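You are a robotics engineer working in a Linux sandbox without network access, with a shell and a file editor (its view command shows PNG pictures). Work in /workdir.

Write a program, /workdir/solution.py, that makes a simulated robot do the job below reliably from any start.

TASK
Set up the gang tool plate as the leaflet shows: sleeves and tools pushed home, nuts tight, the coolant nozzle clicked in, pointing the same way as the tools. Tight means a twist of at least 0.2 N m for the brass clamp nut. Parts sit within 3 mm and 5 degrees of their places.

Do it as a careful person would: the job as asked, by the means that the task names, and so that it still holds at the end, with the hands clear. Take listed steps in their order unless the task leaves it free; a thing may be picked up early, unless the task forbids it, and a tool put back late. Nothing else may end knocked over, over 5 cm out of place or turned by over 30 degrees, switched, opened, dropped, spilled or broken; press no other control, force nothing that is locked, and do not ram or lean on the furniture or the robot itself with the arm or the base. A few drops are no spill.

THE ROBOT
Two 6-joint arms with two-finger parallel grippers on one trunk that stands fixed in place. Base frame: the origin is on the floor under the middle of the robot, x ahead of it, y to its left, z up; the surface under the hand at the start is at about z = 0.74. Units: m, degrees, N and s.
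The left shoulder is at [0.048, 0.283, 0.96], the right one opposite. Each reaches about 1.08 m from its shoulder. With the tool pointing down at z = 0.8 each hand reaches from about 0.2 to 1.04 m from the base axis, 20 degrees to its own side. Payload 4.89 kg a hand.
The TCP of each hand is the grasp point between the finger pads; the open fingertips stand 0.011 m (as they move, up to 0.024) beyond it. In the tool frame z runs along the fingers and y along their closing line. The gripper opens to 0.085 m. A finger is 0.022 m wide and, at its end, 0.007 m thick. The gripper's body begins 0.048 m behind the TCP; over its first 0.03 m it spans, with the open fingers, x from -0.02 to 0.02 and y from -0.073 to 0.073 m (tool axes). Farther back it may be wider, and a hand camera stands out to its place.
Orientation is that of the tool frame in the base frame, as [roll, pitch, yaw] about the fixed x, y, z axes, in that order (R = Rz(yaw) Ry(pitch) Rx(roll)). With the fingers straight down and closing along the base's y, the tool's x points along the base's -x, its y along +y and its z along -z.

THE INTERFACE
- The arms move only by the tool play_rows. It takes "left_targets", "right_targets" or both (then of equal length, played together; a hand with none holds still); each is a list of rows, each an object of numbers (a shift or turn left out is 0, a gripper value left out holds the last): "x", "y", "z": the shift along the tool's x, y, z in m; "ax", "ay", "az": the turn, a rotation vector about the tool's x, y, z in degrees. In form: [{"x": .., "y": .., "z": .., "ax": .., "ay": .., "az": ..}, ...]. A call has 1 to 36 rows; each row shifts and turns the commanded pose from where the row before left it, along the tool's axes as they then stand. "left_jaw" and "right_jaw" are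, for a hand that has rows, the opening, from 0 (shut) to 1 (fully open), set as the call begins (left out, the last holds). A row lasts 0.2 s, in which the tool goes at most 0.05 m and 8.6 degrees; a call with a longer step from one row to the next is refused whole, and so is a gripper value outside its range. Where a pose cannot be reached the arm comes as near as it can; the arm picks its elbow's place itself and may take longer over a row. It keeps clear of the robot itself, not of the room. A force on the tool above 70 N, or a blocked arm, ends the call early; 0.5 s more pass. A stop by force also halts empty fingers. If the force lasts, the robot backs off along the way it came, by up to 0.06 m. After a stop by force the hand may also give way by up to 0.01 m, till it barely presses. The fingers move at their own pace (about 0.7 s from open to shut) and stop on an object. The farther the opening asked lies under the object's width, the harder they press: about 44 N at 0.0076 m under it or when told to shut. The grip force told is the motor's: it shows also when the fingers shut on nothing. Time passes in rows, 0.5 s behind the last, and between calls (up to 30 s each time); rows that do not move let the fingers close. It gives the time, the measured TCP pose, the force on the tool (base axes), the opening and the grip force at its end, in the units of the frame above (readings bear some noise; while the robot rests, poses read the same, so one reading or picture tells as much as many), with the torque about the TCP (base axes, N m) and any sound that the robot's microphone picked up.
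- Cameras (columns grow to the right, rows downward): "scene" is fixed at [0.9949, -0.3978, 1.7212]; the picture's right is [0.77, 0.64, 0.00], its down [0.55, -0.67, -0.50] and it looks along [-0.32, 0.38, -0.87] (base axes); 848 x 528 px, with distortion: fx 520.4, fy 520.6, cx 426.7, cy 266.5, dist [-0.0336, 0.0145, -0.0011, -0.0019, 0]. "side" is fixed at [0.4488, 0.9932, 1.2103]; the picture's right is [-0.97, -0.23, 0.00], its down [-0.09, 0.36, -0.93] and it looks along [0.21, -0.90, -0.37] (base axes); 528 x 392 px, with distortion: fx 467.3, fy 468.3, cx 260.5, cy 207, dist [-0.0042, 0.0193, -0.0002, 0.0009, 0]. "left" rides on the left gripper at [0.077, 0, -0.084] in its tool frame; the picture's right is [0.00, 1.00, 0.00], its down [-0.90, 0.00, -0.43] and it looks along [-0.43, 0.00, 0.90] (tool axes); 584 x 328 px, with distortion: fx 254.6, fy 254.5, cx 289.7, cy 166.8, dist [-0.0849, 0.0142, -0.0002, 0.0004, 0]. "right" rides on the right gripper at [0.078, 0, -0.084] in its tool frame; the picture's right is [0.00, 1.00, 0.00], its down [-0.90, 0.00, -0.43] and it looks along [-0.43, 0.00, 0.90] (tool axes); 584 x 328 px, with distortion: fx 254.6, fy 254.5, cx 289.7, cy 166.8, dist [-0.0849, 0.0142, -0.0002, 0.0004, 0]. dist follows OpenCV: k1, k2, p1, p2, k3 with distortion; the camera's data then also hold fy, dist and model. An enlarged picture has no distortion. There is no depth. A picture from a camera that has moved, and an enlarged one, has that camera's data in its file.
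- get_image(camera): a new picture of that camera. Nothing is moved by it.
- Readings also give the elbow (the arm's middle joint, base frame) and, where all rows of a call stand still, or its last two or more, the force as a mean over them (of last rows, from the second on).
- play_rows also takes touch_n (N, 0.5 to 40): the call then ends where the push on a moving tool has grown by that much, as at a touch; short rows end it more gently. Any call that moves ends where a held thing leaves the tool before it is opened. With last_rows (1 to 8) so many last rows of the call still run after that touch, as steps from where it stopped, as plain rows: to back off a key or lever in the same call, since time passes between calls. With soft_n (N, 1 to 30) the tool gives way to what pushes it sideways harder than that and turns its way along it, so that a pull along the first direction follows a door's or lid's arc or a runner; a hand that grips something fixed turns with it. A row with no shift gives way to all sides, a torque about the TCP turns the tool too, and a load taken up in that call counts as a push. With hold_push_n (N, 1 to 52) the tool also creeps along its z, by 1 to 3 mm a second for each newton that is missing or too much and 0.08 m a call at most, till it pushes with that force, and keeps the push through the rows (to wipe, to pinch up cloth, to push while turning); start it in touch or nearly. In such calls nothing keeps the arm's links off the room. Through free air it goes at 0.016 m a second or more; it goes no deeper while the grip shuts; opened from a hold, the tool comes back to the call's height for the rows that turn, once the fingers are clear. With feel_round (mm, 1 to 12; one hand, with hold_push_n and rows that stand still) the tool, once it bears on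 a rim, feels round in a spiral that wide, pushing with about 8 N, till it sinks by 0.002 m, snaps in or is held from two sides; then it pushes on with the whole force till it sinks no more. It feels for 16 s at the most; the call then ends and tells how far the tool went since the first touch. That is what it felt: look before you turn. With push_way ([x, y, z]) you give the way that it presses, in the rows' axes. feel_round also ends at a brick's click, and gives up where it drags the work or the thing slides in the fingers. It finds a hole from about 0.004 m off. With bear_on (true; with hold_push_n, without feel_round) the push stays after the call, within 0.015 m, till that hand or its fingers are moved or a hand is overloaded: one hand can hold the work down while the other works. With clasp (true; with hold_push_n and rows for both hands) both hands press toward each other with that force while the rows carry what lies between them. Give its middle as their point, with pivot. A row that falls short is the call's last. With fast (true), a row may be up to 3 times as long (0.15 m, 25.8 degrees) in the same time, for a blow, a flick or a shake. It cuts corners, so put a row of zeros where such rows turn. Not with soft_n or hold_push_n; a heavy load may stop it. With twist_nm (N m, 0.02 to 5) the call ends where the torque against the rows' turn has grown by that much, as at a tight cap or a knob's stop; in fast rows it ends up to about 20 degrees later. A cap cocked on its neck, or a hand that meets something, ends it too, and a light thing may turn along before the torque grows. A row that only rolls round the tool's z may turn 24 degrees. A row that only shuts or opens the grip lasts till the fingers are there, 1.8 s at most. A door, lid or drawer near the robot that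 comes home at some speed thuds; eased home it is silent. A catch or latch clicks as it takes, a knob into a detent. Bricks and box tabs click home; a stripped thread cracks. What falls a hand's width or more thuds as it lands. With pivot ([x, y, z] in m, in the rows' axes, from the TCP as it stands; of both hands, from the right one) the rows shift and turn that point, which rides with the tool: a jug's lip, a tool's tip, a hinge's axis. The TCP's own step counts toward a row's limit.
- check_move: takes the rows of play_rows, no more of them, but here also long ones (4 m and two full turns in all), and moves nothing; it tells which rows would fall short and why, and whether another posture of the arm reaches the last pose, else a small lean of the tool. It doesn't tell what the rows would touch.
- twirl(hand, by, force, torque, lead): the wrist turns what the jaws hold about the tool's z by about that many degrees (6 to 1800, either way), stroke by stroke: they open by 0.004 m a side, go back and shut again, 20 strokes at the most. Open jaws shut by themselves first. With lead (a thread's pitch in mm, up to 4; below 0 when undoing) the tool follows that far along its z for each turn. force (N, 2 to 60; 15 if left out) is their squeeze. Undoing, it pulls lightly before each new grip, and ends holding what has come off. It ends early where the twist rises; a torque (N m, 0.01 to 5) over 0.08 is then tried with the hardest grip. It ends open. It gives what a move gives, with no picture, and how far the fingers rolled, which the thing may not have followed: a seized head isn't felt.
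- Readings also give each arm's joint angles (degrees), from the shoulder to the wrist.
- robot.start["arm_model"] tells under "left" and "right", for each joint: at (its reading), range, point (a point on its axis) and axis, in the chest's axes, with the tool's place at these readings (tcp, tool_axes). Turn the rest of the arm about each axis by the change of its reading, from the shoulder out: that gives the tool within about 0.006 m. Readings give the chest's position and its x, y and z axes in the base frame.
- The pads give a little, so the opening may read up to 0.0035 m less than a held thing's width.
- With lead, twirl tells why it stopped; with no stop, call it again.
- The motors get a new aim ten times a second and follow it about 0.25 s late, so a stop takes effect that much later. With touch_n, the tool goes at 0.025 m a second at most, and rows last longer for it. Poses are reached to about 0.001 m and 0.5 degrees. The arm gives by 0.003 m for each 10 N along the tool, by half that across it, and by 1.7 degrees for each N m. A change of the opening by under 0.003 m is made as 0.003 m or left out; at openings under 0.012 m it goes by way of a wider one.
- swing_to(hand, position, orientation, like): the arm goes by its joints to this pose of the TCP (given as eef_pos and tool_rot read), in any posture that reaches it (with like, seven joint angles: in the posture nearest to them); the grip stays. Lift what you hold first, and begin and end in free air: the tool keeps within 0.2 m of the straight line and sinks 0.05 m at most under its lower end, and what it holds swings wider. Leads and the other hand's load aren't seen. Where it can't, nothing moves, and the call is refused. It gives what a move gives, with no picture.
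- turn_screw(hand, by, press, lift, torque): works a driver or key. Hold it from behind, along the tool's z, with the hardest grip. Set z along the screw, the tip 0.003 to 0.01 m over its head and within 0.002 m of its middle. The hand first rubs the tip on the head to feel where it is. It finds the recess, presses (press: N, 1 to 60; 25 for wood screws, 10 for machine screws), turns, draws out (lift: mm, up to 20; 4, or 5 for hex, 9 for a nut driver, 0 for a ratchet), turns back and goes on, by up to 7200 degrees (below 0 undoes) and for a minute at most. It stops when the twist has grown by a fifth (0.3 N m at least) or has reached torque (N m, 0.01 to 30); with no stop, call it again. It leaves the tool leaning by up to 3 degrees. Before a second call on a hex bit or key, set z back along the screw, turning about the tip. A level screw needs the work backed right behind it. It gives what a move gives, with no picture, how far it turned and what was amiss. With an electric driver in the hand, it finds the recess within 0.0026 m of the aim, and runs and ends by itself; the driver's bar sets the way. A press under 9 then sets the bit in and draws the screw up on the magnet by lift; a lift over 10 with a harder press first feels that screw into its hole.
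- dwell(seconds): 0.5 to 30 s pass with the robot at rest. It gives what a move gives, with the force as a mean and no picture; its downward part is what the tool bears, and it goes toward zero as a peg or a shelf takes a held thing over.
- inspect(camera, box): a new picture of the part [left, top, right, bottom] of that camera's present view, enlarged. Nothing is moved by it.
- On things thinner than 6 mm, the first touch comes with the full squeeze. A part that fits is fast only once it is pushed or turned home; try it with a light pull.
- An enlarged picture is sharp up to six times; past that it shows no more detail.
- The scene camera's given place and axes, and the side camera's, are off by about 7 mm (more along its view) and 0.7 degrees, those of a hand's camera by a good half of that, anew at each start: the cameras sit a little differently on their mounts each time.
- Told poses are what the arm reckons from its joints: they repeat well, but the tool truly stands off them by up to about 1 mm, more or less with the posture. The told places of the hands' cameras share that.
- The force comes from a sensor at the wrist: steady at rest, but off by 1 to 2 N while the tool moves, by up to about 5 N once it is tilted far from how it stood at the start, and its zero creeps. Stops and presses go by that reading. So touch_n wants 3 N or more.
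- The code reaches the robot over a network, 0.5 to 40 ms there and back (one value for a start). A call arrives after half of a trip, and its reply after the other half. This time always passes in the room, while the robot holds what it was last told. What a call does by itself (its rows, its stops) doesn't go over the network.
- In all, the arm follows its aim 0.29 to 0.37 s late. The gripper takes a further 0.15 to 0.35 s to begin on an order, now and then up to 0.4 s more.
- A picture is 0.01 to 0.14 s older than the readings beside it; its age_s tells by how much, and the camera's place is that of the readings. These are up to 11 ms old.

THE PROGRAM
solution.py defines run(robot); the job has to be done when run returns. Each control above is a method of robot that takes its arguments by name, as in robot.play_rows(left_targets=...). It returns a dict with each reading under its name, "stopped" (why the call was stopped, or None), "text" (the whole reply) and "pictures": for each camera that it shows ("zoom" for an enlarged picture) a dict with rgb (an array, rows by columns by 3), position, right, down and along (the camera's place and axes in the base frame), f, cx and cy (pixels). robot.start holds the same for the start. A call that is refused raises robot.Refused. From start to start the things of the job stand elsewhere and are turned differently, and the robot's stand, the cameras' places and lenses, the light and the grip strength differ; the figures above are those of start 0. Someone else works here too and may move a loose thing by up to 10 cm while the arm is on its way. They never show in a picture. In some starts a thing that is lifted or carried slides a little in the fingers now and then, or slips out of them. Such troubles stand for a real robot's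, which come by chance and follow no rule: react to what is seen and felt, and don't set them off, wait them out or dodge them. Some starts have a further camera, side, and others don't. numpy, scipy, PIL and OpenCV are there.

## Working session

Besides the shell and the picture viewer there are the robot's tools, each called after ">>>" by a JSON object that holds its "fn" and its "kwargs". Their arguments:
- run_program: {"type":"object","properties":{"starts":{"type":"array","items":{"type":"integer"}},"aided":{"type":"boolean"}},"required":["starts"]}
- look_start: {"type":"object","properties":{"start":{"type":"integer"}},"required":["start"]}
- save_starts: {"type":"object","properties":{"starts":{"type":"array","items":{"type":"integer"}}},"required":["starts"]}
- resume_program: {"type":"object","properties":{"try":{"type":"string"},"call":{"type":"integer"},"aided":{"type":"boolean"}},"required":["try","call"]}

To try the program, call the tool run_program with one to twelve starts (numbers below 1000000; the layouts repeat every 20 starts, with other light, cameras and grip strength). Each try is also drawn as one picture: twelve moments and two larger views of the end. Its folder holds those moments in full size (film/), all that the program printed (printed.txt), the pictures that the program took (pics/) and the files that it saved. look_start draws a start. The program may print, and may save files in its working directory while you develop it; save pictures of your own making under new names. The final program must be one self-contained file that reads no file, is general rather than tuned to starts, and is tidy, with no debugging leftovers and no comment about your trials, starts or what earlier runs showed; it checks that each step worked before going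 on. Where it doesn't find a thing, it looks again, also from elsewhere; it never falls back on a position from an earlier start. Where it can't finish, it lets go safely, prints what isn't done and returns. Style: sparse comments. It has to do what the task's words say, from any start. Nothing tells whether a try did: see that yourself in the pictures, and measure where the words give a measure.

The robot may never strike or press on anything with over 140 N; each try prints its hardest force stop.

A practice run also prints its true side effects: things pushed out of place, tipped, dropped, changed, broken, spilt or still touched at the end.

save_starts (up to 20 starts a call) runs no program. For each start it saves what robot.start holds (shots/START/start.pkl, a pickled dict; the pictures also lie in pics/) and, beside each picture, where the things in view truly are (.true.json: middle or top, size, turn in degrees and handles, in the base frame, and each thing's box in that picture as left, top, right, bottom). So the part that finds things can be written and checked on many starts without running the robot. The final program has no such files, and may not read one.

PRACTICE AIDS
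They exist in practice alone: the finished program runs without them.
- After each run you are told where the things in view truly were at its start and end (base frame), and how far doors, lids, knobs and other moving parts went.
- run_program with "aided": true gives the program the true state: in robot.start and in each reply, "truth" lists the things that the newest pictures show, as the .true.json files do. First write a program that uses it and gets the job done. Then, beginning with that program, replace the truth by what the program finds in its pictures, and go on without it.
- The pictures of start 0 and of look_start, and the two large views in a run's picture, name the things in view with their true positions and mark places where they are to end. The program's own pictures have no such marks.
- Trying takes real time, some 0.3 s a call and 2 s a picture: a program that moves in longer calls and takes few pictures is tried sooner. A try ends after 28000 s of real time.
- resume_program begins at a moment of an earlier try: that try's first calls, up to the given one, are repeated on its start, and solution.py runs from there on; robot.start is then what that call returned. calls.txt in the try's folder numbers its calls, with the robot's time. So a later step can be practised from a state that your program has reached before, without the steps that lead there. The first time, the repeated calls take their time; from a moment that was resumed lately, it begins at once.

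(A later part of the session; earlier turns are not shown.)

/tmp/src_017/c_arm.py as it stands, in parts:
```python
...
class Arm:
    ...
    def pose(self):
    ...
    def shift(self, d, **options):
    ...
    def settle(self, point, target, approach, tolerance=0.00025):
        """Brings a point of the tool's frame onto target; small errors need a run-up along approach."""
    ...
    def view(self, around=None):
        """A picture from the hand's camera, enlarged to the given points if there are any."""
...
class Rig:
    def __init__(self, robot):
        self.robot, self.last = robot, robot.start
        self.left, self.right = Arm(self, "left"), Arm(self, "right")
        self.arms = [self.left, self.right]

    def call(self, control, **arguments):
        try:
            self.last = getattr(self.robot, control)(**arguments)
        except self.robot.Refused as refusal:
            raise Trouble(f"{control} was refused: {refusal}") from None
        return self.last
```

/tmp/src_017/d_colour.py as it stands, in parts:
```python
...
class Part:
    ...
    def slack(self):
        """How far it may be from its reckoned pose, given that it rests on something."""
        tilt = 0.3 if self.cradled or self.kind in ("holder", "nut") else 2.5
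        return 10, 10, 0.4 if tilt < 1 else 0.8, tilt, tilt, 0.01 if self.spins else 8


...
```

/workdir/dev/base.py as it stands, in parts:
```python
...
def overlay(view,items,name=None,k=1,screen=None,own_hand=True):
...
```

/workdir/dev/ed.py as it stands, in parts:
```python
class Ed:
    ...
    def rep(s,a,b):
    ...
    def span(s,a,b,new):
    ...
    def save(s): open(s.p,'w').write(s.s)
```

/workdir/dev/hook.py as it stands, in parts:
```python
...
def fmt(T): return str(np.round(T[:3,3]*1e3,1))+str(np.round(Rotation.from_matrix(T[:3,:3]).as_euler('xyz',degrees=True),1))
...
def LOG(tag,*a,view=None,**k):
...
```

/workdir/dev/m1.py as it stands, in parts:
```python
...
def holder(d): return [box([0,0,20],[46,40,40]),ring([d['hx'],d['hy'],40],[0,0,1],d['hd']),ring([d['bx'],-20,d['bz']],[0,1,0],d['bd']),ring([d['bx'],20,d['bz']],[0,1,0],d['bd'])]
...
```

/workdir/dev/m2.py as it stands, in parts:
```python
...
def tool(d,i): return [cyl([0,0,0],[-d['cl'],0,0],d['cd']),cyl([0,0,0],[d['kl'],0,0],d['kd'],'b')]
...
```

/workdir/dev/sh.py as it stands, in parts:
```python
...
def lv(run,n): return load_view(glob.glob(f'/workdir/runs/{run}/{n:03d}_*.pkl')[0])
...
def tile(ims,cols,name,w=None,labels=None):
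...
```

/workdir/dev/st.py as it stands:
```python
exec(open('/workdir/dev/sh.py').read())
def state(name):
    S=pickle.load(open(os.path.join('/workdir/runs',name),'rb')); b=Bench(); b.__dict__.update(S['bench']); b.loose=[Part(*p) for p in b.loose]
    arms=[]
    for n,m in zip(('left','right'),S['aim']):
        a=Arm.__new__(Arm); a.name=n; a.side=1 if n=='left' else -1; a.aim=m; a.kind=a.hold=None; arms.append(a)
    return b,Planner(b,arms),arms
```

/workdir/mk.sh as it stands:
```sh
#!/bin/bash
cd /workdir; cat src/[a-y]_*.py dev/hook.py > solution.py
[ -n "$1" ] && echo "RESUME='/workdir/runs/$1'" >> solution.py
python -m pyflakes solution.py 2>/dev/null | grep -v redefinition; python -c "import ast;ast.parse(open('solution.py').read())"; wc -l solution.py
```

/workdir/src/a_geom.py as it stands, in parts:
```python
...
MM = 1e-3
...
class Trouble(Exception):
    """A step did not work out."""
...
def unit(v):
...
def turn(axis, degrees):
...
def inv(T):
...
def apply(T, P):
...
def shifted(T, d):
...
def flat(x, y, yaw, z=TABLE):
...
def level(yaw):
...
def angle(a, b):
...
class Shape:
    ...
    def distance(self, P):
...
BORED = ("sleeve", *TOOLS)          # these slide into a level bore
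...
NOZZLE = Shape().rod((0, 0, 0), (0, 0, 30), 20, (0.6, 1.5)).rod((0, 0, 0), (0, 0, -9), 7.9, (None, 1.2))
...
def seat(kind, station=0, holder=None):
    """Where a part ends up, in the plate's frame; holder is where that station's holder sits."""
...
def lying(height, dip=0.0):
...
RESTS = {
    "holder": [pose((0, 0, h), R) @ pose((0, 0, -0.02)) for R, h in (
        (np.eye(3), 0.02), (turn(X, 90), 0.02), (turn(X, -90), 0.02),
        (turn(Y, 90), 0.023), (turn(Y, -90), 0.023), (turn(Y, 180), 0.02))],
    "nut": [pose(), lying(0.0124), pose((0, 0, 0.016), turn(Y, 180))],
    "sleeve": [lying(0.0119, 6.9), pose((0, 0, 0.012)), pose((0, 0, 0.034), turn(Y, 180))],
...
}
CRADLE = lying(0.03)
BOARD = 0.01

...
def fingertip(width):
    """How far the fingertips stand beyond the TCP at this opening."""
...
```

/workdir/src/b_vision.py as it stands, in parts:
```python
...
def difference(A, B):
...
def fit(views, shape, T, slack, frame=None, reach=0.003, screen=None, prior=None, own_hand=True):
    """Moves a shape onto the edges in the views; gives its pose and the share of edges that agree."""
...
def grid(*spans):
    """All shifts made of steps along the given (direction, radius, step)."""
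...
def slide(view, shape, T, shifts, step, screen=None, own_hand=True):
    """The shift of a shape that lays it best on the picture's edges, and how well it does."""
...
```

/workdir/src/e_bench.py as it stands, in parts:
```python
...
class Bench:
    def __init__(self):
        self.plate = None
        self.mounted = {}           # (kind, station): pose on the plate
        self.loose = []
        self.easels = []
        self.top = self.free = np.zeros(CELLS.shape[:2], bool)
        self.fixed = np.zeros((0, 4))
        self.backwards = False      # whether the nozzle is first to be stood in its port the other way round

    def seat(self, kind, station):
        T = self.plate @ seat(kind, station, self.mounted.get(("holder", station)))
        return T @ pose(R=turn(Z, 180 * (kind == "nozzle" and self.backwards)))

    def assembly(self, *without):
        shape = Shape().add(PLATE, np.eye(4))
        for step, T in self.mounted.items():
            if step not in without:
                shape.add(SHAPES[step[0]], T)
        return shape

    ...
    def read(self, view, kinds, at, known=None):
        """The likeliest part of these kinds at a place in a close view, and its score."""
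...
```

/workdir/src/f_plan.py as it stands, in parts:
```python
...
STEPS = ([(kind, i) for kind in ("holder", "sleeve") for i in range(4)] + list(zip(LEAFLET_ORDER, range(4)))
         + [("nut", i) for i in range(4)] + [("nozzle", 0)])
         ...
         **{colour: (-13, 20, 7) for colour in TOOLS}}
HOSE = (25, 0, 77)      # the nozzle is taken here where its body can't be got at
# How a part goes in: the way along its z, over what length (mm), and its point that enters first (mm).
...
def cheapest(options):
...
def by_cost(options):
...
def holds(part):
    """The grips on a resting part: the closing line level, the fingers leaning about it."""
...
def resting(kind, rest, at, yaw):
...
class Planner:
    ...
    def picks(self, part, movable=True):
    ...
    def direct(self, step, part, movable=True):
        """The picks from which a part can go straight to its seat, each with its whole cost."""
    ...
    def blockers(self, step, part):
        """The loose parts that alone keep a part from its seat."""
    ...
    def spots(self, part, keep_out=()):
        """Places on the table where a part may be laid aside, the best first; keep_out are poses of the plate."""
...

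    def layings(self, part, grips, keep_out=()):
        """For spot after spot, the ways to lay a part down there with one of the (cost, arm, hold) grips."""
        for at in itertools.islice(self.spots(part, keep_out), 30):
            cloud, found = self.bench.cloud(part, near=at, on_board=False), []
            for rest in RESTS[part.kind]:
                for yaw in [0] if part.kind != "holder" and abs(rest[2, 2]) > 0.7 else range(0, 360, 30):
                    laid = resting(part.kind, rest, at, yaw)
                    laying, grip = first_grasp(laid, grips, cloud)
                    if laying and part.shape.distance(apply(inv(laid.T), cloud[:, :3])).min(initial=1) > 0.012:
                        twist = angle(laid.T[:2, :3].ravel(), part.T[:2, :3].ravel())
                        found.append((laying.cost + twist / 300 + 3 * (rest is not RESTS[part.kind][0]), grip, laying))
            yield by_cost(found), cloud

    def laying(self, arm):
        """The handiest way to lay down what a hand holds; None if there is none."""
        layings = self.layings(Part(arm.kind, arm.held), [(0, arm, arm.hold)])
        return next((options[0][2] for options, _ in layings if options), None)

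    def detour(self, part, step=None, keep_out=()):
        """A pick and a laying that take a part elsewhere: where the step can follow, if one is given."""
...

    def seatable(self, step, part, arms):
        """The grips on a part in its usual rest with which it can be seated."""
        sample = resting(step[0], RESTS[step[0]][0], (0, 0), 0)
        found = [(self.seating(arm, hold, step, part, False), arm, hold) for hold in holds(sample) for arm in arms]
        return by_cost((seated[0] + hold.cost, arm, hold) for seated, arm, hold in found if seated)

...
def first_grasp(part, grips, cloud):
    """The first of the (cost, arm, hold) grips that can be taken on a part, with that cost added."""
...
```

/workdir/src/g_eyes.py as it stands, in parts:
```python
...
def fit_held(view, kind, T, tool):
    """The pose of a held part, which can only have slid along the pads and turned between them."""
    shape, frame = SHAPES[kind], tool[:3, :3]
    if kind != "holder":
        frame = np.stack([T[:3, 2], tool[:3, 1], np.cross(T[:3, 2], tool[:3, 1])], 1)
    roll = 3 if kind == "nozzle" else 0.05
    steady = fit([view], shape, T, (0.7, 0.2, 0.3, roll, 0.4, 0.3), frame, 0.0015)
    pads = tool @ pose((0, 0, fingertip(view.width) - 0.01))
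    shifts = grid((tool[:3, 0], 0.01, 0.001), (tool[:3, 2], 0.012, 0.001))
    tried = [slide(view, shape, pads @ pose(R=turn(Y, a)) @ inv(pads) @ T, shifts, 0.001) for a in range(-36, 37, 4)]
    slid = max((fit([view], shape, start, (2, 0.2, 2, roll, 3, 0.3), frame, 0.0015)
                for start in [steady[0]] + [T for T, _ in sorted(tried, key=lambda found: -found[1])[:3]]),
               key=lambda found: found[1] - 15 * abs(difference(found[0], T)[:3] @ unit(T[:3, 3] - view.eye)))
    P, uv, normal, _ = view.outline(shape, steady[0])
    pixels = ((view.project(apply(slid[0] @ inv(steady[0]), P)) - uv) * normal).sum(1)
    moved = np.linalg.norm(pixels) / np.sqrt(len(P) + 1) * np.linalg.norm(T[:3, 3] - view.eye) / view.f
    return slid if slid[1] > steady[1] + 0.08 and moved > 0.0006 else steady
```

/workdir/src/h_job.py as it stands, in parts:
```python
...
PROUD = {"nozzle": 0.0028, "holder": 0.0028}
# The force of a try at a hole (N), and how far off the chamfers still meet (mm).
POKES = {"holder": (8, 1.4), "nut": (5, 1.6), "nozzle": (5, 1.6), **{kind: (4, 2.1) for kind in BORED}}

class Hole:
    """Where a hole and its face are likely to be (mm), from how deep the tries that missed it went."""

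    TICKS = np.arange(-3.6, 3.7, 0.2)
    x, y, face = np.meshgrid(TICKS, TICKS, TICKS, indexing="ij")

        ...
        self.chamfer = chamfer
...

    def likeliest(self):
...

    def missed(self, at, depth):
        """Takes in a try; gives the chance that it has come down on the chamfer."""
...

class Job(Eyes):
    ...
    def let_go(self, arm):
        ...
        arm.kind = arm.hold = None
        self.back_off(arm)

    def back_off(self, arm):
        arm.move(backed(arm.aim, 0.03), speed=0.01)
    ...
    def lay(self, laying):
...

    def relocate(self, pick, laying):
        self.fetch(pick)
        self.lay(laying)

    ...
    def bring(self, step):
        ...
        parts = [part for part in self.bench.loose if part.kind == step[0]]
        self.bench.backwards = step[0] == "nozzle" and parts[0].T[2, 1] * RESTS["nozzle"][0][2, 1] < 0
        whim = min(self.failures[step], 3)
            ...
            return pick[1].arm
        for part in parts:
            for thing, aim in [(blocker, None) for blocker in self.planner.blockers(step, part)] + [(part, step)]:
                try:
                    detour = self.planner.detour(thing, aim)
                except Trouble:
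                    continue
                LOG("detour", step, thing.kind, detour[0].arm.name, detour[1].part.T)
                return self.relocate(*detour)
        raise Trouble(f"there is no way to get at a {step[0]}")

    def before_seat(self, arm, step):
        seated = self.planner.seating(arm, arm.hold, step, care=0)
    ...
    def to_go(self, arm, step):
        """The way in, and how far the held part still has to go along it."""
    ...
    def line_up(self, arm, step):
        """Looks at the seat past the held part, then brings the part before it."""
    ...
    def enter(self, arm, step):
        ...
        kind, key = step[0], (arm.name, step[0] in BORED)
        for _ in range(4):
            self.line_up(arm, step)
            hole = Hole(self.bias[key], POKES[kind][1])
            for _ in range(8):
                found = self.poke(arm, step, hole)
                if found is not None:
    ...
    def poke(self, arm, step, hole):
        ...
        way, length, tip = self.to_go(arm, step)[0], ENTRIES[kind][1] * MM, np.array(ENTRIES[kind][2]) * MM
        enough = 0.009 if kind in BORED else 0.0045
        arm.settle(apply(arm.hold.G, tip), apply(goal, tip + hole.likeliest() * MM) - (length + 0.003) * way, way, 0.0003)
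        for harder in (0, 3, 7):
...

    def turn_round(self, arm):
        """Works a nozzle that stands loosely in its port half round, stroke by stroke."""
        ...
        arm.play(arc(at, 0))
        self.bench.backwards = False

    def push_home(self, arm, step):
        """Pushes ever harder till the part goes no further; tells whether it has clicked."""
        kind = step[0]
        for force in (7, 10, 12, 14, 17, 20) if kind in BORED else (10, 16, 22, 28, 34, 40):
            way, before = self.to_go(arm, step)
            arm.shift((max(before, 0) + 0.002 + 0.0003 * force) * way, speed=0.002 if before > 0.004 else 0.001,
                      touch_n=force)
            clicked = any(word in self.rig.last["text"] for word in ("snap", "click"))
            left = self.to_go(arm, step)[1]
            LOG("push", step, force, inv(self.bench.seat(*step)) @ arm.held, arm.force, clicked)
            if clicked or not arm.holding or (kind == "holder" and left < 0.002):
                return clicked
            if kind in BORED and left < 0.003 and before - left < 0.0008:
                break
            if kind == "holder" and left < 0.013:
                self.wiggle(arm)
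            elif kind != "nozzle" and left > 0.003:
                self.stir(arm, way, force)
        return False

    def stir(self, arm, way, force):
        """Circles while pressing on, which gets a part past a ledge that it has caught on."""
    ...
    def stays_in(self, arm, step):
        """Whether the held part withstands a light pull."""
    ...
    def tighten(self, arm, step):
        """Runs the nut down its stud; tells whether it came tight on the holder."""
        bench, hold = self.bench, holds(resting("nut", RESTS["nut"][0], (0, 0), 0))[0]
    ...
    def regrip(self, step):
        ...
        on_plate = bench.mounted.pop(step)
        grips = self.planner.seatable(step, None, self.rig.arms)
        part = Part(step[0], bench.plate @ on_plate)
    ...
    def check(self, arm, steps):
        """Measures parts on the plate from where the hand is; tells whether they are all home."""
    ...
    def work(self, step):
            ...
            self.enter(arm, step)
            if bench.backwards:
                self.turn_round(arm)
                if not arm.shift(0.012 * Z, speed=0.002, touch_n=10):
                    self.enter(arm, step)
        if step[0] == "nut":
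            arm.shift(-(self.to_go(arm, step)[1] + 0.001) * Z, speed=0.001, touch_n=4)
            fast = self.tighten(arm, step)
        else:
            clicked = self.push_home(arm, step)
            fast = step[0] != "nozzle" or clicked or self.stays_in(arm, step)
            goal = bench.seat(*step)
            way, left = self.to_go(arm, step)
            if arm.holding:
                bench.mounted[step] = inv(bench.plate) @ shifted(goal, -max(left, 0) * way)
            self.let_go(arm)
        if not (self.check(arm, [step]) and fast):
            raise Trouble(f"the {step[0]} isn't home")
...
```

```bash
cd /workdir && cat > /tmp/e.py <<'E'
exec(open('/workdir/dev/ed.py').read())
e=Ed('g_eyes.py')
e.span('''    pads = tool @ pose((0, 0, fingertip(view.width) - 0.01))
''',None,'''    if steady[1] > 0.66:
        return steady
    pads, sight = tool @ pose((0, 0, fingertip(view.width) - 0.01)), unit(T[:3, 3] - view.eye)
    shifts = grid((tool[:3, 0], 0.01, 0.001), (tool[:3, 2], 0.012, 0.001))
    tried = [slide(view, shape, pads @ pose(R=turn(Y, a)) @ inv(pads) @ T, shifts, 0.001) for a in range(-36, 37, 4)]
    slid = max((fit([view], shape, start, (2, 0.2, 2, roll, 3, 0.3), frame, 0.0015)
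                for start in [steady[0]] + [T for T, _ in sorted(tried, key=lambda found: -found[1])[:3]]),
               key=lambda found: found[1] - 15 * abs(difference(found[0], T)[:3] @ sight))
    return slid if slid[1] > steady[1] + 0.15 else steady
''')
e.save()
e=Ed('d_colour.py')
e.rep('''        tilt = 0.3 if self.cradled or self.kind in ("holder", "nut") else 2.5
        return 10, 10, 0.4 if tilt < 1 else 0.8, tilt, tilt, 0.01 if self.spins else 8
''','''        height, tilt = (0.4, 0.3) if self.cradled or self.kind in ("holder", "nut") else (0.8, 2.5)
        if self.kind == "nozzle":
            height, tilt = 0.03, 1.0
        return 10, 10, height, tilt, tilt, 0.01 if self.spins else 8
''')
e.save()
e=Ed('c_arm.py')
e.rep('''        self.robot, self.last = robot, robot.start
''','''        self.robot, self.last, self.clicked = robot, robot.start, False
''')
e.rep('''        return self.last''' + '\n','''        self.clicked |= any(word in self.last["text"] for word in ("snap", "click"))
        return self.last
''')
e.save()
e=Ed('h_job.py')
e.span('# The force of a try','\n\nclass Hole','''# A try at a hole: its forces (N), how far off the chamfers still meet, and how deep the mouth is (mm).
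POKES = {"holder": ((8, 11, 15), 1.4, 3.5), "nut": ((5, 8, 12), 1.6, 3.5), "nozzle": ((5, 14, 24, 36), 1.3, 1.2),
         **{kind: ((4, 7, 11), 2.1, 3.5) for kind in BORED}}
''')
e.rep('''    def missed(self''','''    def level(self):
        return (self.chance * self.face).sum() / self.chance.sum()

    def missed(self''')
e.rep('''        for _ in range(4):
            self.line_up(arm, step)
            hole = Hole(self.bias[key], POKES[kind][1])
            for _ in range(8):
                found''','''        for _ in range(2):
            hole = Hole(self.bias[key], POKES[kind][1])
            for tries in range(16):
                if tries % 8 == 0:
                    self.line_up(arm, step)
                found''')
e.span('''        enough = 0.009 if kind in BORED else 0.0045
''','''    def turn_round''','''        (forces, _, mouth), enough, reckoned = POKES[kind], 0.009 if kind in BORED else 0.0045, False
        arm.settle(apply(arm.hold.G, tip), apply(goal, tip + hole.likeliest() * MM) - (length + 0.003) * way, way, 0.0003)
        for force in forces:
            beyond = enough + 0.0015 + 0.0003 * (force - forces[0])
            arm.shift((self.to_go(arm, step)[1] - length + beyond) * way, speed=min(0.002, 0.00014 * force), touch_n=force)
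            depth = length - self.to_go(arm, step)[1]
            offset = (apply(inv(goal) @ arm.held, tip) - tip) * (1, 1, 0) / MM
            LOG("poke", step, offset, depth * 1e3, force, arm.force)
            if not arm.holding:
                raise Trouble(f"the {kind} has slipped out of the fingers")
            if depth > enough:
                return offset
            if depth / MM < hole.level() + mouth or force == forces[-1]:
                if reckoned or hole.missed(offset, depth / MM) < 0.45:
                    break
                reckoned = True
        arm.shift(-(depth + 0.005) * way, speed=0.002)
        return None

''')
e.rep('''        """Pushes ever harder till the part goes no further; tells whether it has clicked."""''','''        """Pushes ever harder till the part clicks or goes no further."""''')
e.rep('''            way, before = self.to_go(arm, step)
''','''            if not arm.holding or kind == "nozzle" and self.rig.clicked:
                break
            way, before = self.to_go(arm, step)
''')
e.span('''            clicked = any(word''','''            if kind == "holder" and left < 0.013''','''            left = self.to_go(arm, step)[1]
            LOG("push", step, force, inv(self.bench.seat(*step)) @ arm.held, arm.force, self.rig.clicked)
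            if kind == "holder" and left < 0.002 or kind in BORED and left < 0.003 and before - left < 0.0008:
                break
''')
e.rep('''                self.stir(arm, way, force)
        return False
''','''                self.stir(arm, way, force)
''')
e.rep('''            clicked = self.push_home(arm, step)
            fast = step[0] != "nozzle" or clicked or self.stays_in(arm, step)
''','''            self.push_home(arm, step)
            if step[0] == "nozzle" and not self.rig.clicked and not self.stays_in(arm, step):
                arm.shift(0.02 * Z, speed=0.002, touch_n=25)
                raise Trouble("the nozzle hasn't clicked in")
''')
e.rep('''            fast = self.tighten(arm, step)
''','''            self.tighten(arm, step)
''')
e.rep("if not (self.check(arm, [step]) and fast):","if not self.check(arm, [step]):")
e.rep('''        """Runs the nut down its stud; tells whether it came tight on the holder."""''','''        """Runs the nut down its stud till it is tight on the holder."""''')
e.rep('''                    self.back_off(arm)
                    return True
''','''                    return self.back_off(arm)
''')
e.rep('''        self.back_off(arm)
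        return False
''','''        raise Trouble("the nut hasn't come tight")
''')
e.rep('''        bench.backwards = False
        if bench.plate is not None and''','''        bench.backwards = self.rig.clicked = False
        if bench.plate is not None and''')
e.save()
e=Ed('f_plan.py')
e.rep('''        layings = self.layings(Part(arm.kind, arm.held), [(0, arm, arm.hold)])
''','''        grips = [(drop / MM, arm, arm.hold._replace(G=shifted(arm.hold.G, drop * Z))) for drop in (0, 0.003, 0.006)]
        layings = self.layings(Part(arm.kind, arm.held), grips)
''')
e.save()
E
python /tmp/e.py; ./mk.sh; grep -h -i -o -E ".{40}(snap|click).{40}" runs/018_start23/calls.txt | head -3; head -c 600 runs/018_start23/calls.txt; sed -n '/def enter/,/def poke/p' src/h_job.py | head -5; ls runs/018_start0 runs/018_start0/film | head -30 | tr '\n' ' '
```

```text
2288 solution.py
1 3.1 s play_rows
2 4.5 s play_rows
3 6.2 s play_rows
4 6.2 s inspect
5 7.6 s play_rows
6 7.6 s inspect
7 8.9 s play_rows
8 8.9 s inspect
9 11.5 s play_rows
10 14.6 s play_rows
11 16.2 s play_rows
12 16.3 s inspect
13 17.5 s play_rows
14 17.5 s inspect
15 19.8 s play_rows
16 19.8 s inspect
17 22.3 s play_rows
18 23.7 s play_rows
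19 23.7 s get_image
20 23.7 s inspect
21 24.0 s inspect
22 24.3 s inspect
23 26.4 s play_rows
24 26.4 s get_image
25 26.4 s inspect
26 27.0 s inspect
27 27.4 s inspect
28 29.1 s play_rows
29 29.1 s get_image
30 29.1 s inspect
31 29.5 s inspect
32 32.1 s play_rows
33 32    def enter(self, arm, step):
        """Takes the held part to its seat and starts it in."""
        kind, key = step[0], (arm.name, step[0] in BORED)
        for _ in range(2):
            hole = Hole(self.bias[key], POKES[kind][1])
runs/018_start0: 001_identify.pkl 002_identify.pkl 003_identify.pkl 004_identify.pkl 005_identify.pkl 006_identify.pkl 007_identify.pkl 008_identify.pkl 009_identify.pkl 010_identify.pkl 011_identify.pkl 012_identify.pkl 013_identify.pkl 014_identify.pkl 015_identify.pkl 016_identify.pkl 017_identify.pkl 018_identify.pkl 019_wide.pkl 020_wide.pkl 021_wide.pkl 022_wide.pkl 023_wide.pkl 024_wide.pkl 025_wide.pkl 026_wide.pkl 027_wide.pkl 028_wide.pkl 029_wide.pkl 
```

```bash
cd /workdir && cat dev/maps.py; cat > /tmp/a.py <<'E'
exec(open('/workdir/dev/sh.py').read())
ims=[]
for r,n in (('018_start0',1),('018_start33',3),('018_start34',45)):
    v=lv(r,n); a=v.extra['args'][2]
    ims+= [overlay(v,[(NOZZLE,a[1])])]
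tile(ims,3,'v/a.png',w=1600)
E
python /tmp/a.py
```

```text
import sys; sys.path.insert(0,'/workdir'); from mont import mont
from ex import *
import json
ims=[]
S=0.0028
xs=np.arange(1.25,0.3,-S); ys=np.arange(0.78,-0.72,-S)
X,Y=np.meshgrid(xs,ys,indexing='ij'); P=np.stack([X,Y,X*0+0.745],-1).reshape(-1,3)
def px(x,y): return (int((0.78-y)/S),int((1.25-x)/S))
for i in range(20):
    s=pickle.load(open(f'/workdir/shots/{i}/start.pkl','rb')); p=s['pictures']['scene']
    uv=proj(p,P).reshape(*X.shape,2).astype(np.float32)
    im=cv2.remap(p['rgb'][...,::-1].copy(),uv[...,0],uv[...,1],cv2.INTER_LINEAR)
    for sg in(1,-1): cv2.circle(im,px(0.06,0.42*sg),int(0.915/S),(0,255,255),1)
    for x in(0.5,0.75,1.0): cv2.line(im,px(x,0.78),px(x,0.72),(255,255,255),1)
    for c in ['scene','left','right']:
      for t in json.load(open(f'/workdir/shots/{i}/pics/000_{c}.true.json'))['things']:
        if 'plate' in t['name']:
            a=np.radians(t['yaw']); ex=np.array([np.cos(a),np.sin(a)]); ey=np.array([-ex[1],ex[0]]); c=np.array(t['centre'][:2])
            for k in range(4):
                b=c+ex*(-0.124+0.066*k); cv2.line(im,px(*(b-ey*0.02)),px(*(b-ey*0.135)),(255,0,255),1)
    ims.append(im)
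mont(ims[:12],3,'/workdir/v/a.png',1,list(range(12))); mont(ims[12:],3,'/workdir/v/b.png',1,list(range(12,20)))
```

View /workdir/v/a.png

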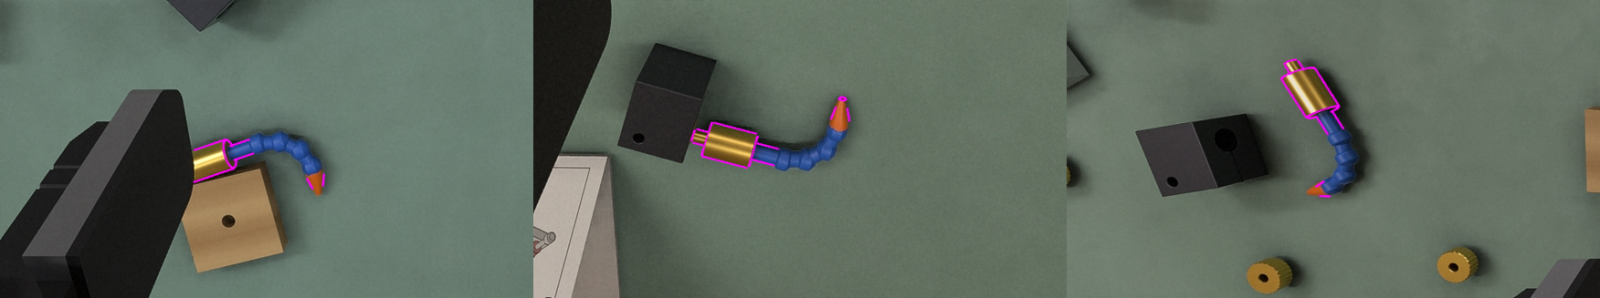

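```bash
cd /workdir && cat > dev/noz.py <<'E'
exec(open('/workdir/dev/st.py').read())
import time
def plan(name,clear=True,plate=None):
    b,pl,arms=state(name); step=('nozzle',0)
    if clear:
        b.loose=[p for p in b.loose if p.kind=='nozzle']; b.mounted={s:seat(*s) for s in STEPS[:-1]}
    if plate is not None: b.plate=plate
    for i in range(3):
        part=[p for p in b.loose if p.kind=='nozzle'][0]; t=time.time()
        b.backwards=part.T[2,1]*RESTS['nozzle'][0][2,1]<0
        print(' ',fmt(part.T),'back',b.backwards,'picks',[(p.arm.name[0],p.hold.width,round(p.cost,1)) for p in pl.picks(part)][:5],'seatable',[(a.name[0],h.width,round(c,1)) for c,a,h in pl.seatable(step,part,arms)][:6])
        d=pl.direct(step,part)
        if d: print('  direct',d[0].arm.name,d[0].hold.width,round(d[0].cost,2)); return b,pl,arms
        try: pick,lay=pl.detour(part,step)
        except Trouble as e: print('  ',e,'%.0fs'%(time.time()-t)); return b,pl,arms
        print('  detour',pick.arm.name,pick.hold.width,'%.0fs'%(time.time()-t)); b.loose.remove(part); b.loose.append(lay.part)
if __name__=='__main__':
    plan('018_start0/state_60.pkl',plate=flat(.685,.024,70)); plan('018_start33/state_59.pkl',plate=flat(.66,0,178)); plan('018_start34/state_284.pkl')
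E
python dev/noz.py
```

```text
  [627.8 341.1 749.9][-90.4   7.1  19. ] back True picks [('l', 0.013, np.float64(2.0)), ('l', 0.013, np.float64(2.2)), ('l', 0.013, np.float64(2.4)), ('l', 0.013, np.float64(2.7)), ('l', 0.013, np.float64(2.8))] seatable []
   the nozzle can't be moved to a better place 2s
  [990.8 380.5 749.6][ 88.8   5.8 163.7] back False picks [('l', 0.013, np.float64(2.4)), ('l', 0.013, np.float64(2.4)), ('l', 0.013, np.float64(2.6)), ('l', 0.013, np.float64(2.7)), ('l', 0.013, np.float64(2.8))] seatable [('r', np.float64(0.02), np.float64(1.3)), ('l', np.float64(0.02), np.float64(1.4)), ('r', np.float64(0.02), np.float64(1.5)), ('l', np.float64(0.02), np.float64(1.5))]
   the nozzle can't be moved to a better place 1s
  [682.  126.5 749.9][-90.1   9.  -65.7] back True picks [('r', np.float64(0.02), np.float64(0.0)), ('l', np.float64(0.02), np.float64(0.1)), ('r', np.float64(0.02), np.float64(0.2)), ('r', np.float64(0.02), np.float64(0.2)), ('l', np.float64(0.02), np.float64(0.2))] seatable []
   the nozzle can't be moved to a better place 3s
```

```bash
cd /workdir && cat > /tmp/e.py <<'E'
exec(open('/workdir/dev/ed.py').read())
e=Ed('a_geom.py')
e.rep('''CRADLE = lying(0.03)
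''','''TEETER = lying(0.01) @ pose(R=turn(Z, 167))         # let go like this, a nozzle rolls onto its usual side
CRADLE = lying(0.03)
''')
e.save()
e=Ed('e_bench.py')
e.span('''        self.backwards = False''','''    def assembly''','''
    def seat(self, kind, station):
        return self.plate @ seat(kind, station, self.mounted.get(("holder", station)))

''')
e.save()
e=Ed('f_plan.py')
e.rep('HOSE = (25, 0, 77) ','HOSE = (26, 0, 77) ')
e.span('''    def layings(self''','''    def seatable(''','''    def layings(self, part, grips, keep_out=(), rests=None):
        """For spot after spot, the ways to lay a part down there with one of the (cost, arm, hold) grips."""
        grips = [(cost + drop / MM, arm, hold._replace(G=shifted(hold.G, drop * Z)), *more)
                 for drop in (0, 0.003, 0.006) for cost, arm, hold, *more in grips]
        for at in itertools.islice(self.spots(part, keep_out), 30):
            cloud, found = self.bench.cloud(part, near=at, on_board=False), []
            for rest in rests or RESTS[part.kind]:
                for yaw in [0] if part.kind != "holder" and abs(rest[2, 2]) > 0.7 else range(0, 360, 30):
                    laid = resting(part.kind, rest, at, yaw)
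                    if part.shape.distance(apply(inv(laid.T), cloud[:, :3])).min(initial=1) < 0.012:
                        continue
                    laying, grip = first_grasp(laid, grips, cloud)
                    if laying:
                        twist = angle(laid.T[:2, :3].ravel(), part.T[:2, :3].ravel())
                        found.append((laying.cost + twist / 300 + 9 * (rest is not RESTS[part.kind][0]), grip, laying))
            yield by_cost(found), cloud

    def laying(self, arm):
        """The handiest way to lay down what a hand holds; None if there is none."""
        layings = self.layings(Part(arm.kind, arm.held), [(0, arm, arm.hold)])
        return next((options[0][2] for options, _ in layings if options), None)

    def detour(self, part, follow=None, keep_out=()):
        """A pick and a laying that take a part elsewhere: where one of the grips can follow, if any are given."""
        picks, usual, tumble = self.picks(part), RESTS[part.kind][0], None
        for options, cloud in self.layings(part, [(pick.cost, pick.arm, pick.hold, pick) for pick in picks], keep_out):
            good = []
            for cost, grip, laying in options:
                upset = angle(laying.part.T[2, :3], usual[2, :3])
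                after = follow and (upset < 20 or part.kind == "nozzle") and first_grasp(laying.part, follow, cloud)[0]
                if follow is None or after:
                    good.append((cost + (after.cost if after else 0), grip[3], laying))
                elif tumble is None and upset < angle(part.T[2, :3], usual[2, :3]) - 30:
                    tumble = grip[3], laying
            if good:
                return cheapest(good)[1:]
            if tumble and tumble[1].part.T[2, :3] @ usual[2, :3] < 0.9:
                break
        if tumble is None:
            raise Trouble(f"the {part.kind} can't be moved to a better place")
        return tumble

    def rollover(self, part):
        """A pick and a laying that roll the nozzle onto its usual side, or take it to where that can be done."""
        grips = [(pick.cost, pick.arm, pick.hold, pick) for pick in self.picks(part)]
        for options, _ in self.layings(part, grips, rests=[TEETER]):
            for _, grip, laying in options[:1]:
                return grip[3], laying._replace(part=Part("nozzle", laying.part.T @ inv(TEETER) @ RESTS["nozzle"][0]))
        steepest = min(holds(resting("nozzle", RESTS["nozzle"][1], (0, 0), 0)), key=lambda hold: (TEETER @ inv(hold.G))[2, 2])
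        return self.detour(part, [(0, arm, steepest) for arm in self.arms])

''')
e.rep('def seatable(self, step, part, arms):','def seatable(self, step, part=None):')
e.rep('for hold in holds(sample) for arm in arms]','for hold in holds(sample) for arm in self.arms]')
e.save()
e=Ed('h_job.py')
e.span('''        self.bench.backwards = step[0]''','''        whim =''','')
e.span('''        for part in parts:
            for thing, aim''','''        raise Trouble(f"there is no way to get''','''        for part in parts:
            if part.kind == "nozzle" and angle(part.T[2, :3], RESTS["nozzle"][0][2, :3]) > 90:
                return self.relocate(*self.planner.rollover(part))
            moves = [(blocker, None) for blocker in self.planner.blockers(step, part)]
            for thing, follow in moves + [(part, self.planner.seatable(step, part))]:
                try:
                    detour = self.planner.detour(thing, follow)
                except Trouble:
                    continue
                return self.relocate(*detour)
''')
e.rep('''    def relocate(self, pick, laying):
''','''    def relocate(self, pick, laying):
        LOG("detour", pick.part.kind, pick.arm.name, pick.T, laying.T)
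''')
e.span('    def turn_round','    def push_home','')
e.span('''            if bench.backwards:
''','''        if step[0] == "nut":''','')
e.rep('bench.backwards = self.rig.clicked = False','self.rig.clicked = False')
e.rep('self.planner.seatable(step, None, self.rig.arms)','self.planner.seatable(step)')
e.save()
E
python /tmp/e.py; ./mk.sh; cat > dev/noz.py <<'E'
exec(open('/workdir/dev/st.py').read())
import time
def plan(name,clear=True,plate=None):
    b,pl,arms=state(name); step=('nozzle',0); print(name)
    if clear:
        b.loose=[p for p in b.loose if p.kind=='nozzle']; b.mounted={s:seat(*s) for s in STEPS[:-1]}
    if plate is not None: b.plate=plate
    for i in range(5):
        part=[p for p in b.loose if p.kind=='nozzle'][0]; t=time.time()
        d=pl.direct(step,part)
        if d: print('  direct',d[0].arm.name,d[0].hold.width,round(d[0].cost,2)); return b,pl,arms
        try: pick,lay=pl.rollover(part) if angle(part.T[2,:3],RESTS['nozzle'][0][2,:3])>90 else pl.detour(part,pl.seatable(step,part))
        except Trouble as e: print('  ',e,'%.0fs'%(time.time()-t)); return b,pl,arms
        print('  detour',pick.arm.name,pick.hold.width,fmt(pick.T),fmt(lay.T),fmt(lay.part.T),'%.0fs'%(time.time()-t)); b.loose.remove(part); b.loose.append(lay.part)
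if __name__=='__main__':
    plan('018_start0/state_60.pkl',plate=flat(.685,.024,70)); plan('018_start0/state_60.pkl',False); plan('018_start33/state_59.pkl',plate=flat(.66,0,178)); plan('018_start34/state_284.pkl')
E
python dev/noz.py
```

```text
2268 solution.py
018_start0/state_60.pkl
  detour left 0.013 [627.1 422.3 766. ][ 180.    0. -161.] [543.3 433.7 766.3][ 179.6   -0.9 -150.1] [559.1 354.1 750. ][-90.   8.  30.] 1s
  detour left 0.013 [555.8 441.1 762.7][ 180.  -58. -150.] [506.8 394.3 783.3][ 180.   53. -120.] [586.7 378.7 750. ][  90.    8. -120.] 0s
  direct left 0.02 1.52
018_start0/state_60.pkl
  detour left 0.013 [627.1 422.3 766. ][ 180.    0. -161.] [568.3 483.7 766.3][ 179.6   -0.9 -150.1] [584.1 404.1 750. ][-90.   8.  30.] 1s
  detour left 0.013 [580.8 491.1 762.7][ 180.  -58. -150.] [564.3 488.2 783.3][180.  53. 150.] [548.7 408.3 750. ][ 90.   8. 150.] 0s
  direct left 0.02 1.51
018_start33/state_59.pkl
  detour left 0.013 [985.4 462.3 766.7][180.    7.  163.7] [769.5 410.7 767.4][-178.8    9.2  150. ] [755.9 329.1 750. ][ 90.   8. 150.] 0s
  direct left 0.02 1.42
018_start34/state_284.pkl
  detour right 0.013 [768.8 121.2 762.7][-180.   -58.   114.3] [711.5 164.8 784.5][-180.    54.   150.1] [698.7  83.3 750. ][ 90.   8. 150.] 0s
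  direct left 0.02 1.45
```

```bash
cd /workdir && ./mk.sh; echo "ONLY=('nozzle',); MAXFAIL=3; LIMIT=1200" >> solution.py
```

```text
2268 solution.py
```

>>> {"fn": "run_program", "kwargs": {"starts": [0,34,21,33]}}

```text
start 0: the program ran to its end; ended at 168 s after 130 calls; force stops 0; side effects: gang nozzle is still touched; picture: runs/019_start0/film.png
truly, at the start (base frame, m): gang tool plate middle [0.76, 0.013, 0.775], turned 70.0 degrees; split tool holder middle [0.776, 0.276, 0.76], turned 31.0 degrees; bronze reducing sleeve middle [0.75, -0.216, 0.77], turned -91.0 degrees; red bar stop middle [0.619, -0.326, 0.77], turned -91.0 degrees; split tool holder middle [0.523, 0.173, 0.76], turned -91.0 degrees; bronze reducing sleeve middle [0.749, -0.272, 0.77], turned -91.0 degrees; yellow center drill middle [0.622, -0.214, 0.77], turned -91.0 degrees; split tool holder middle [0.501, 0.364, 0.76], turned 135.0 degrees; bronze reducing sleeve middle [0.748, -0.328, 0.77], turned -91.0 degrees; blue twist drill middle [0.61, -0.382, 0.77], turned -91.0 degrees; split tool holder middle [0.89, 0.493, 0.76], turned 122.0 degrees; bronze reducing sleeve middle [0.748, -0.384, 0.77], turned -91.0 degrees; green countersink middle [0.62, -0.27, 0.77], turned -91.0 degrees; brass clamp nut middle [0.621, -0.149, 0.748], turned -86.0 degrees; brass clamp nut middle [0.892, 0.427, 0.748], turned 61.0 degrees; brass clamp nut middle [0.683, 0.274, 0.748], turned -33.0 degrees
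truly, at the end (base frame, m): gang tool plate middle [0.76, 0.013, 0.775], turned 70.0 degrees; split tool holder middle [0.776, 0.276, 0.76], turned 31.0 degrees; bronze reducing sleeve middle [0.75, -0.216, 0.77], turned -91.0 degrees; red bar stop middle [0.619, -0.326, 0.77], turned -91.0 degrees; split tool holder middle [0.523, 0.173, 0.76], turned -91.0 degrees; bronze reducing sleeve middle [0.749, -0.272, 0.77], turned -91.0 degrees; yellow center drill middle [0.622, -0.214, 0.77], turned -91.0 degrees; split tool holder middle [0.501, 0.364, 0.76], turned 135.0 degrees; bronze reducing sleeve middle [0.748, -0.328, 0.77], turned -91.0 degrees; blue twist drill middle [0.61, -0.382, 0.77], turned -91.0 degrees; split tool holder middle [0.89, 0.493, 0.76], turned 122.0 degrees; bronze reducing sleeve middle [0.748, -0.384, 0.77], turned -91.0 degrees; green countersink middle [0.62, -0.27, 0.77], turned -91.0 degrees; brass clamp nut middle [0.621, -0.149, 0.748], turned -86.0 degrees; brass clamp nut middle [0.892, 0.427, 0.748], turned 61.0 degrees; brass clamp nut middle [0.683, 0.274, 0.748], turned -33.0 degrees
dev limit
Not done: nozzle 1
calls 130 t 168.4 real 253 fail {'stage': 0.5, 'noz0': 102, 'arm': 1}

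start 34: the program ran to its end; ended at 407 s after 275 calls; force stops 1, the hardest at 83 N; side effects: none; picture: runs/019_start34/film.png
truly, at the start (base frame, m): gang tool plate middle [0.589, -0.136, 0.775], turned -4.0 degrees; split tool holder middle [0.828, 0.372, 0.76], turned 4.0 degrees; bronze reducing sleeve middle [0.72, -0.277, 0.77], turned -100.0 degrees; red bar stop middle [0.574, -0.366, 0.77], turned -100.0 degrees; split tool holder middle [0.606, 0.024, 0.76], turned -99.0 degrees; bronze reducing sleeve middle [0.71, -0.332, 0.77], turned -100.0 degrees; yellow center drill middle [0.594, -0.256, 0.77], turned -100.0 degrees; split tool holder middle [0.448, 0.096, 0.76], turned -32.0 degrees; bronze reducing sleeve middle [0.701, -0.388, 0.77], turned -100.0 degrees; blue twist drill middle [0.555, -0.42, 0.77], turned -100.0 degrees; split tool holder middle [0.737, 0.06, 0.76], turned 9.0 degrees; bronze reducing sleeve middle [0.691, -0.443, 0.77], turned -100.0 degrees; green countersink middle [0.584, -0.311, 0.77], turned -100.0 degrees; brass clamp nut middle [0.753, -0.069, 0.748], turned 14.0 degrees; brass clamp nut middle [0.824, 0.218, 0.748], turned 36.0 degrees; brass clamp nut middle [0.832, 0.077, 0.748], turned 53.0 degrees
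truly, at the end (base frame, m): gang tool plate middle [0.642, -0.144, 0.775], turned 5.0 degrees; split tool holder middle [0.828, 0.372, 0.76], turned 4.0 degrees; bronze reducing sleeve middle [0.72, -0.277, 0.77], turned -100.0 degrees; red bar stop middle [0.574, -0.366, 0.77], turned -100.0 degrees; split tool holder middle [0.606, 0.024, 0.76], turned -99.0 degrees; bronze reducing sleeve middle [0.71, -0.332, 0.77], turned -100.0 degrees; yellow center drill middle [0.594, -0.256, 0.77], turned -100.0 degrees; split tool holder middle [0.448, 0.096, 0.76], turned -32.0 degrees; bronze reducing sleeve middle [0.701, -0.388, 0.77], turned -100.0 degrees; blue twist drill middle [0.555, -0.42, 0.77], turned -100.0 degrees; split tool holder middle [0.737, 0.06, 0.76], turned 9.0 degrees; bronze reducing sleeve middle [0.691, -0.443, 0.77], turned -100.0 degrees; green countersink middle [0.584, -0.311, 0.77], turned -100.0 degrees; brass clamp nut middle [0.753, -0.069, 0.748], turned 14.0 degrees; brass clamp nut middle [0.824, 0.218, 0.748], turned 36.0 degrees; brass clamp nut middle [0.832, 0.077, 0.748], turned 53.0 degrees
dev limit
Not done: nozzle 1
calls 275 t 407.3 real 644 fail {'stage': 0.5, 'noz0': 102.3}

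start 21: the program ran to its end; ended at 202 s after 144 calls; force stops 0; side effects: none; picture: runs/019_start21/film.png
truly, at the start (base frame, m): gang tool plate middle [0.788, -0.054, 0.775], turned -167.0 degrees; split tool holder middle [0.83, 0.319, 0.76], turned 155.0 degrees; bronze reducing sleeve middle [0.867, -0.158, 0.77], turned -76.0 degrees; red bar stop middle [0.77, -0.298, 0.77], turned -76.0 degrees; split tool holder middle [0.775, 0.516, 0.76], turned 100.0 degrees; bronze reducing sleeve middle [0.881, -0.213, 0.77], turned -76.0 degrees; yellow center drill middle [0.744, -0.189, 0.77], turned -76.0 degrees; split tool holder middle [0.894, 0.09, 0.76], turned 63.0 degrees; bronze reducing sleeve middle [0.895, -0.267, 0.77], turned -76.0 degrees; blue twist drill middle [0.775, -0.355, 0.77], turned -76.0 degrees; split tool holder middle [0.753, 0.197, 0.76], turned 20.0 degrees; bronze reducing sleeve middle [0.908, -0.321, 0.77], turned -76.0 degrees; green countersink middle [0.756, -0.244, 0.77], turned -76.0 degrees; brass clamp nut middle [0.573, 0.458, 0.748], turned -30.0 degrees; brass clamp nut middle [0.62, 0.255, 0.748], turned -131.0 degrees; brass clamp nut middle [0.566, 0.089, 0.748], turned -94.0 degrees
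truly, at the end (base frame, m): gang tool plate middle [0.788, -0.054, 0.775], turned -167.0 degrees; split tool holder middle [0.83, 0.319, 0.76], turned 155.0 degrees; bronze reducing sleeve middle [0.867, -0.158, 0.77], turned -76.0 degrees; red bar stop middle [0.77, -0.298, 0.77], turned -76.0 degrees; split tool holder middle [0.775, 0.516, 0.76], turned 100.0 degrees; bronze reducing sleeve middle [0.881, -0.213, 0.77], turned -76.0 degrees; yellow center drill middle [0.744, -0.189, 0.77], turned -76.0 degrees; split tool holder middle [0.894, 0.09, 0.76], turned 63.0 degrees; bronze reducing sleeve middle [0.895, -0.267, 0.77], turned -76.0 degrees; blue twist drill middle [0.775, -0.355, 0.77], turned -76.0 degrees; split tool holder middle [0.753, 0.197, 0.76], turned 20.0 degrees; bronze reducing sleeve middle [0.908, -0.321, 0.77], turned -76.0 degrees; green countersink middle [0.756, -0.244, 0.77], turned -76.0 degrees; brass clamp nut middle [0.573, 0.458, 0.748], turned -30.0 degrees; brass clamp nut middle [0.62, 0.255, 0.748], turned -131.0 degrees; brass clamp nut middle [0.566, 0.089, 0.748], turned -94.0 degrees
The gang tool plate is set up.
calls 144 t 202.5 real 294 fail {'stage': 0.5, 'noz0': 0.3}

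start 33: the program ran to its end; ended at 188 s after 142 calls; force stops 0; side effects: none; picture: runs/019_start33/film.png
truly, at the start (base frame, m): gang tool plate middle [0.79, -0.024, 0.775], turned 178.0 degrees; split tool holder middle [0.888, 0.138, 0.76], turned -30.0 degrees; bronze reducing sleeve middle [0.824, -0.11, 0.77], turned -92.0 degrees; red bar stop middle [0.691, -0.217, 0.77], turned -92.0 degrees; split tool holder middle [0.707, 0.399, 0.76], turned 152.0 degrees; bronze reducing sleeve middle [0.822, -0.166, 0.77], turned -92.0 degrees; yellow center drill middle [0.697, -0.105, 0.77], turned -92.0 degrees; split tool holder middle [0.958, 0.36, 0.76], turned -18.0 degrees; bronze reducing sleeve middle [0.82, -0.222, 0.77], turned -92.0 degrees; blue twist drill middle [0.68, -0.273, 0.77], turned -92.0 degrees; split tool holder middle [0.758, 0.191, 0.76], turned -3.0 degrees; bronze reducing sleeve middle [0.818, -0.278, 0.77], turned -92.0 degrees; green countersink middle [0.694, -0.161, 0.77], turned -92.0 degrees; brass clamp nut middle [0.897, 0.237, 0.748], turned 146.0 degrees; brass clamp nut middle [0.712, 0.305, 0.748], turned 5.0 degrees; brass clamp nut middle [0.79, 0.078, 0.748], turned 44.0 degrees
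truly, at the end (base frame, m): gang tool plate middle [0.79, -0.024, 0.775], turned 178.0 degrees; split tool holder middle [0.888, 0.138, 0.76], turned -30.0 degrees; bronze reducing sleeve middle [0.824, -0.11, 0.77], turned -92.0 degrees; red bar stop middle [0.691, -0.217, 0.77], turned -92.0 degrees; split tool holder middle [0.707, 0.399, 0.76], turned 152.0 degrees; bronze reducing sleeve middle [0.822, -0.166, 0.77], turned -92.0 degrees; yellow center drill middle [0.697, -0.105, 0.77], turned -92.0 degrees; split tool holder middle [0.958, 0.36, 0.76], turned -18.0 degrees; bronze reducing sleeve middle [0.82, -0.222, 0.77], turned -92.0 degrees; blue twist drill middle [0.68, -0.273, 0.77], turned -92.0 degrees; split tool holder middle [0.758, 0.191, 0.76], turned -3.0 degrees; bronze reducing sleeve middle [0.818, -0.278, 0.77], turned -92.0 degrees; green countersink middle [0.694, -0.161, 0.77], turned -92.0 degrees; brass clamp nut middle [0.897, 0.237, 0.748], turned 146.0 degrees; brass clamp nut middle [0.712, 0.305, 0.748], turned 5.0 degrees; brass clamp nut middle [0.79, 0.078, 0.748], turned 44.0 degrees
The gang tool plate is set up.
calls 142 t 188.2 real 288 fail {'stage': 0.5, 'noz0': 1}
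```

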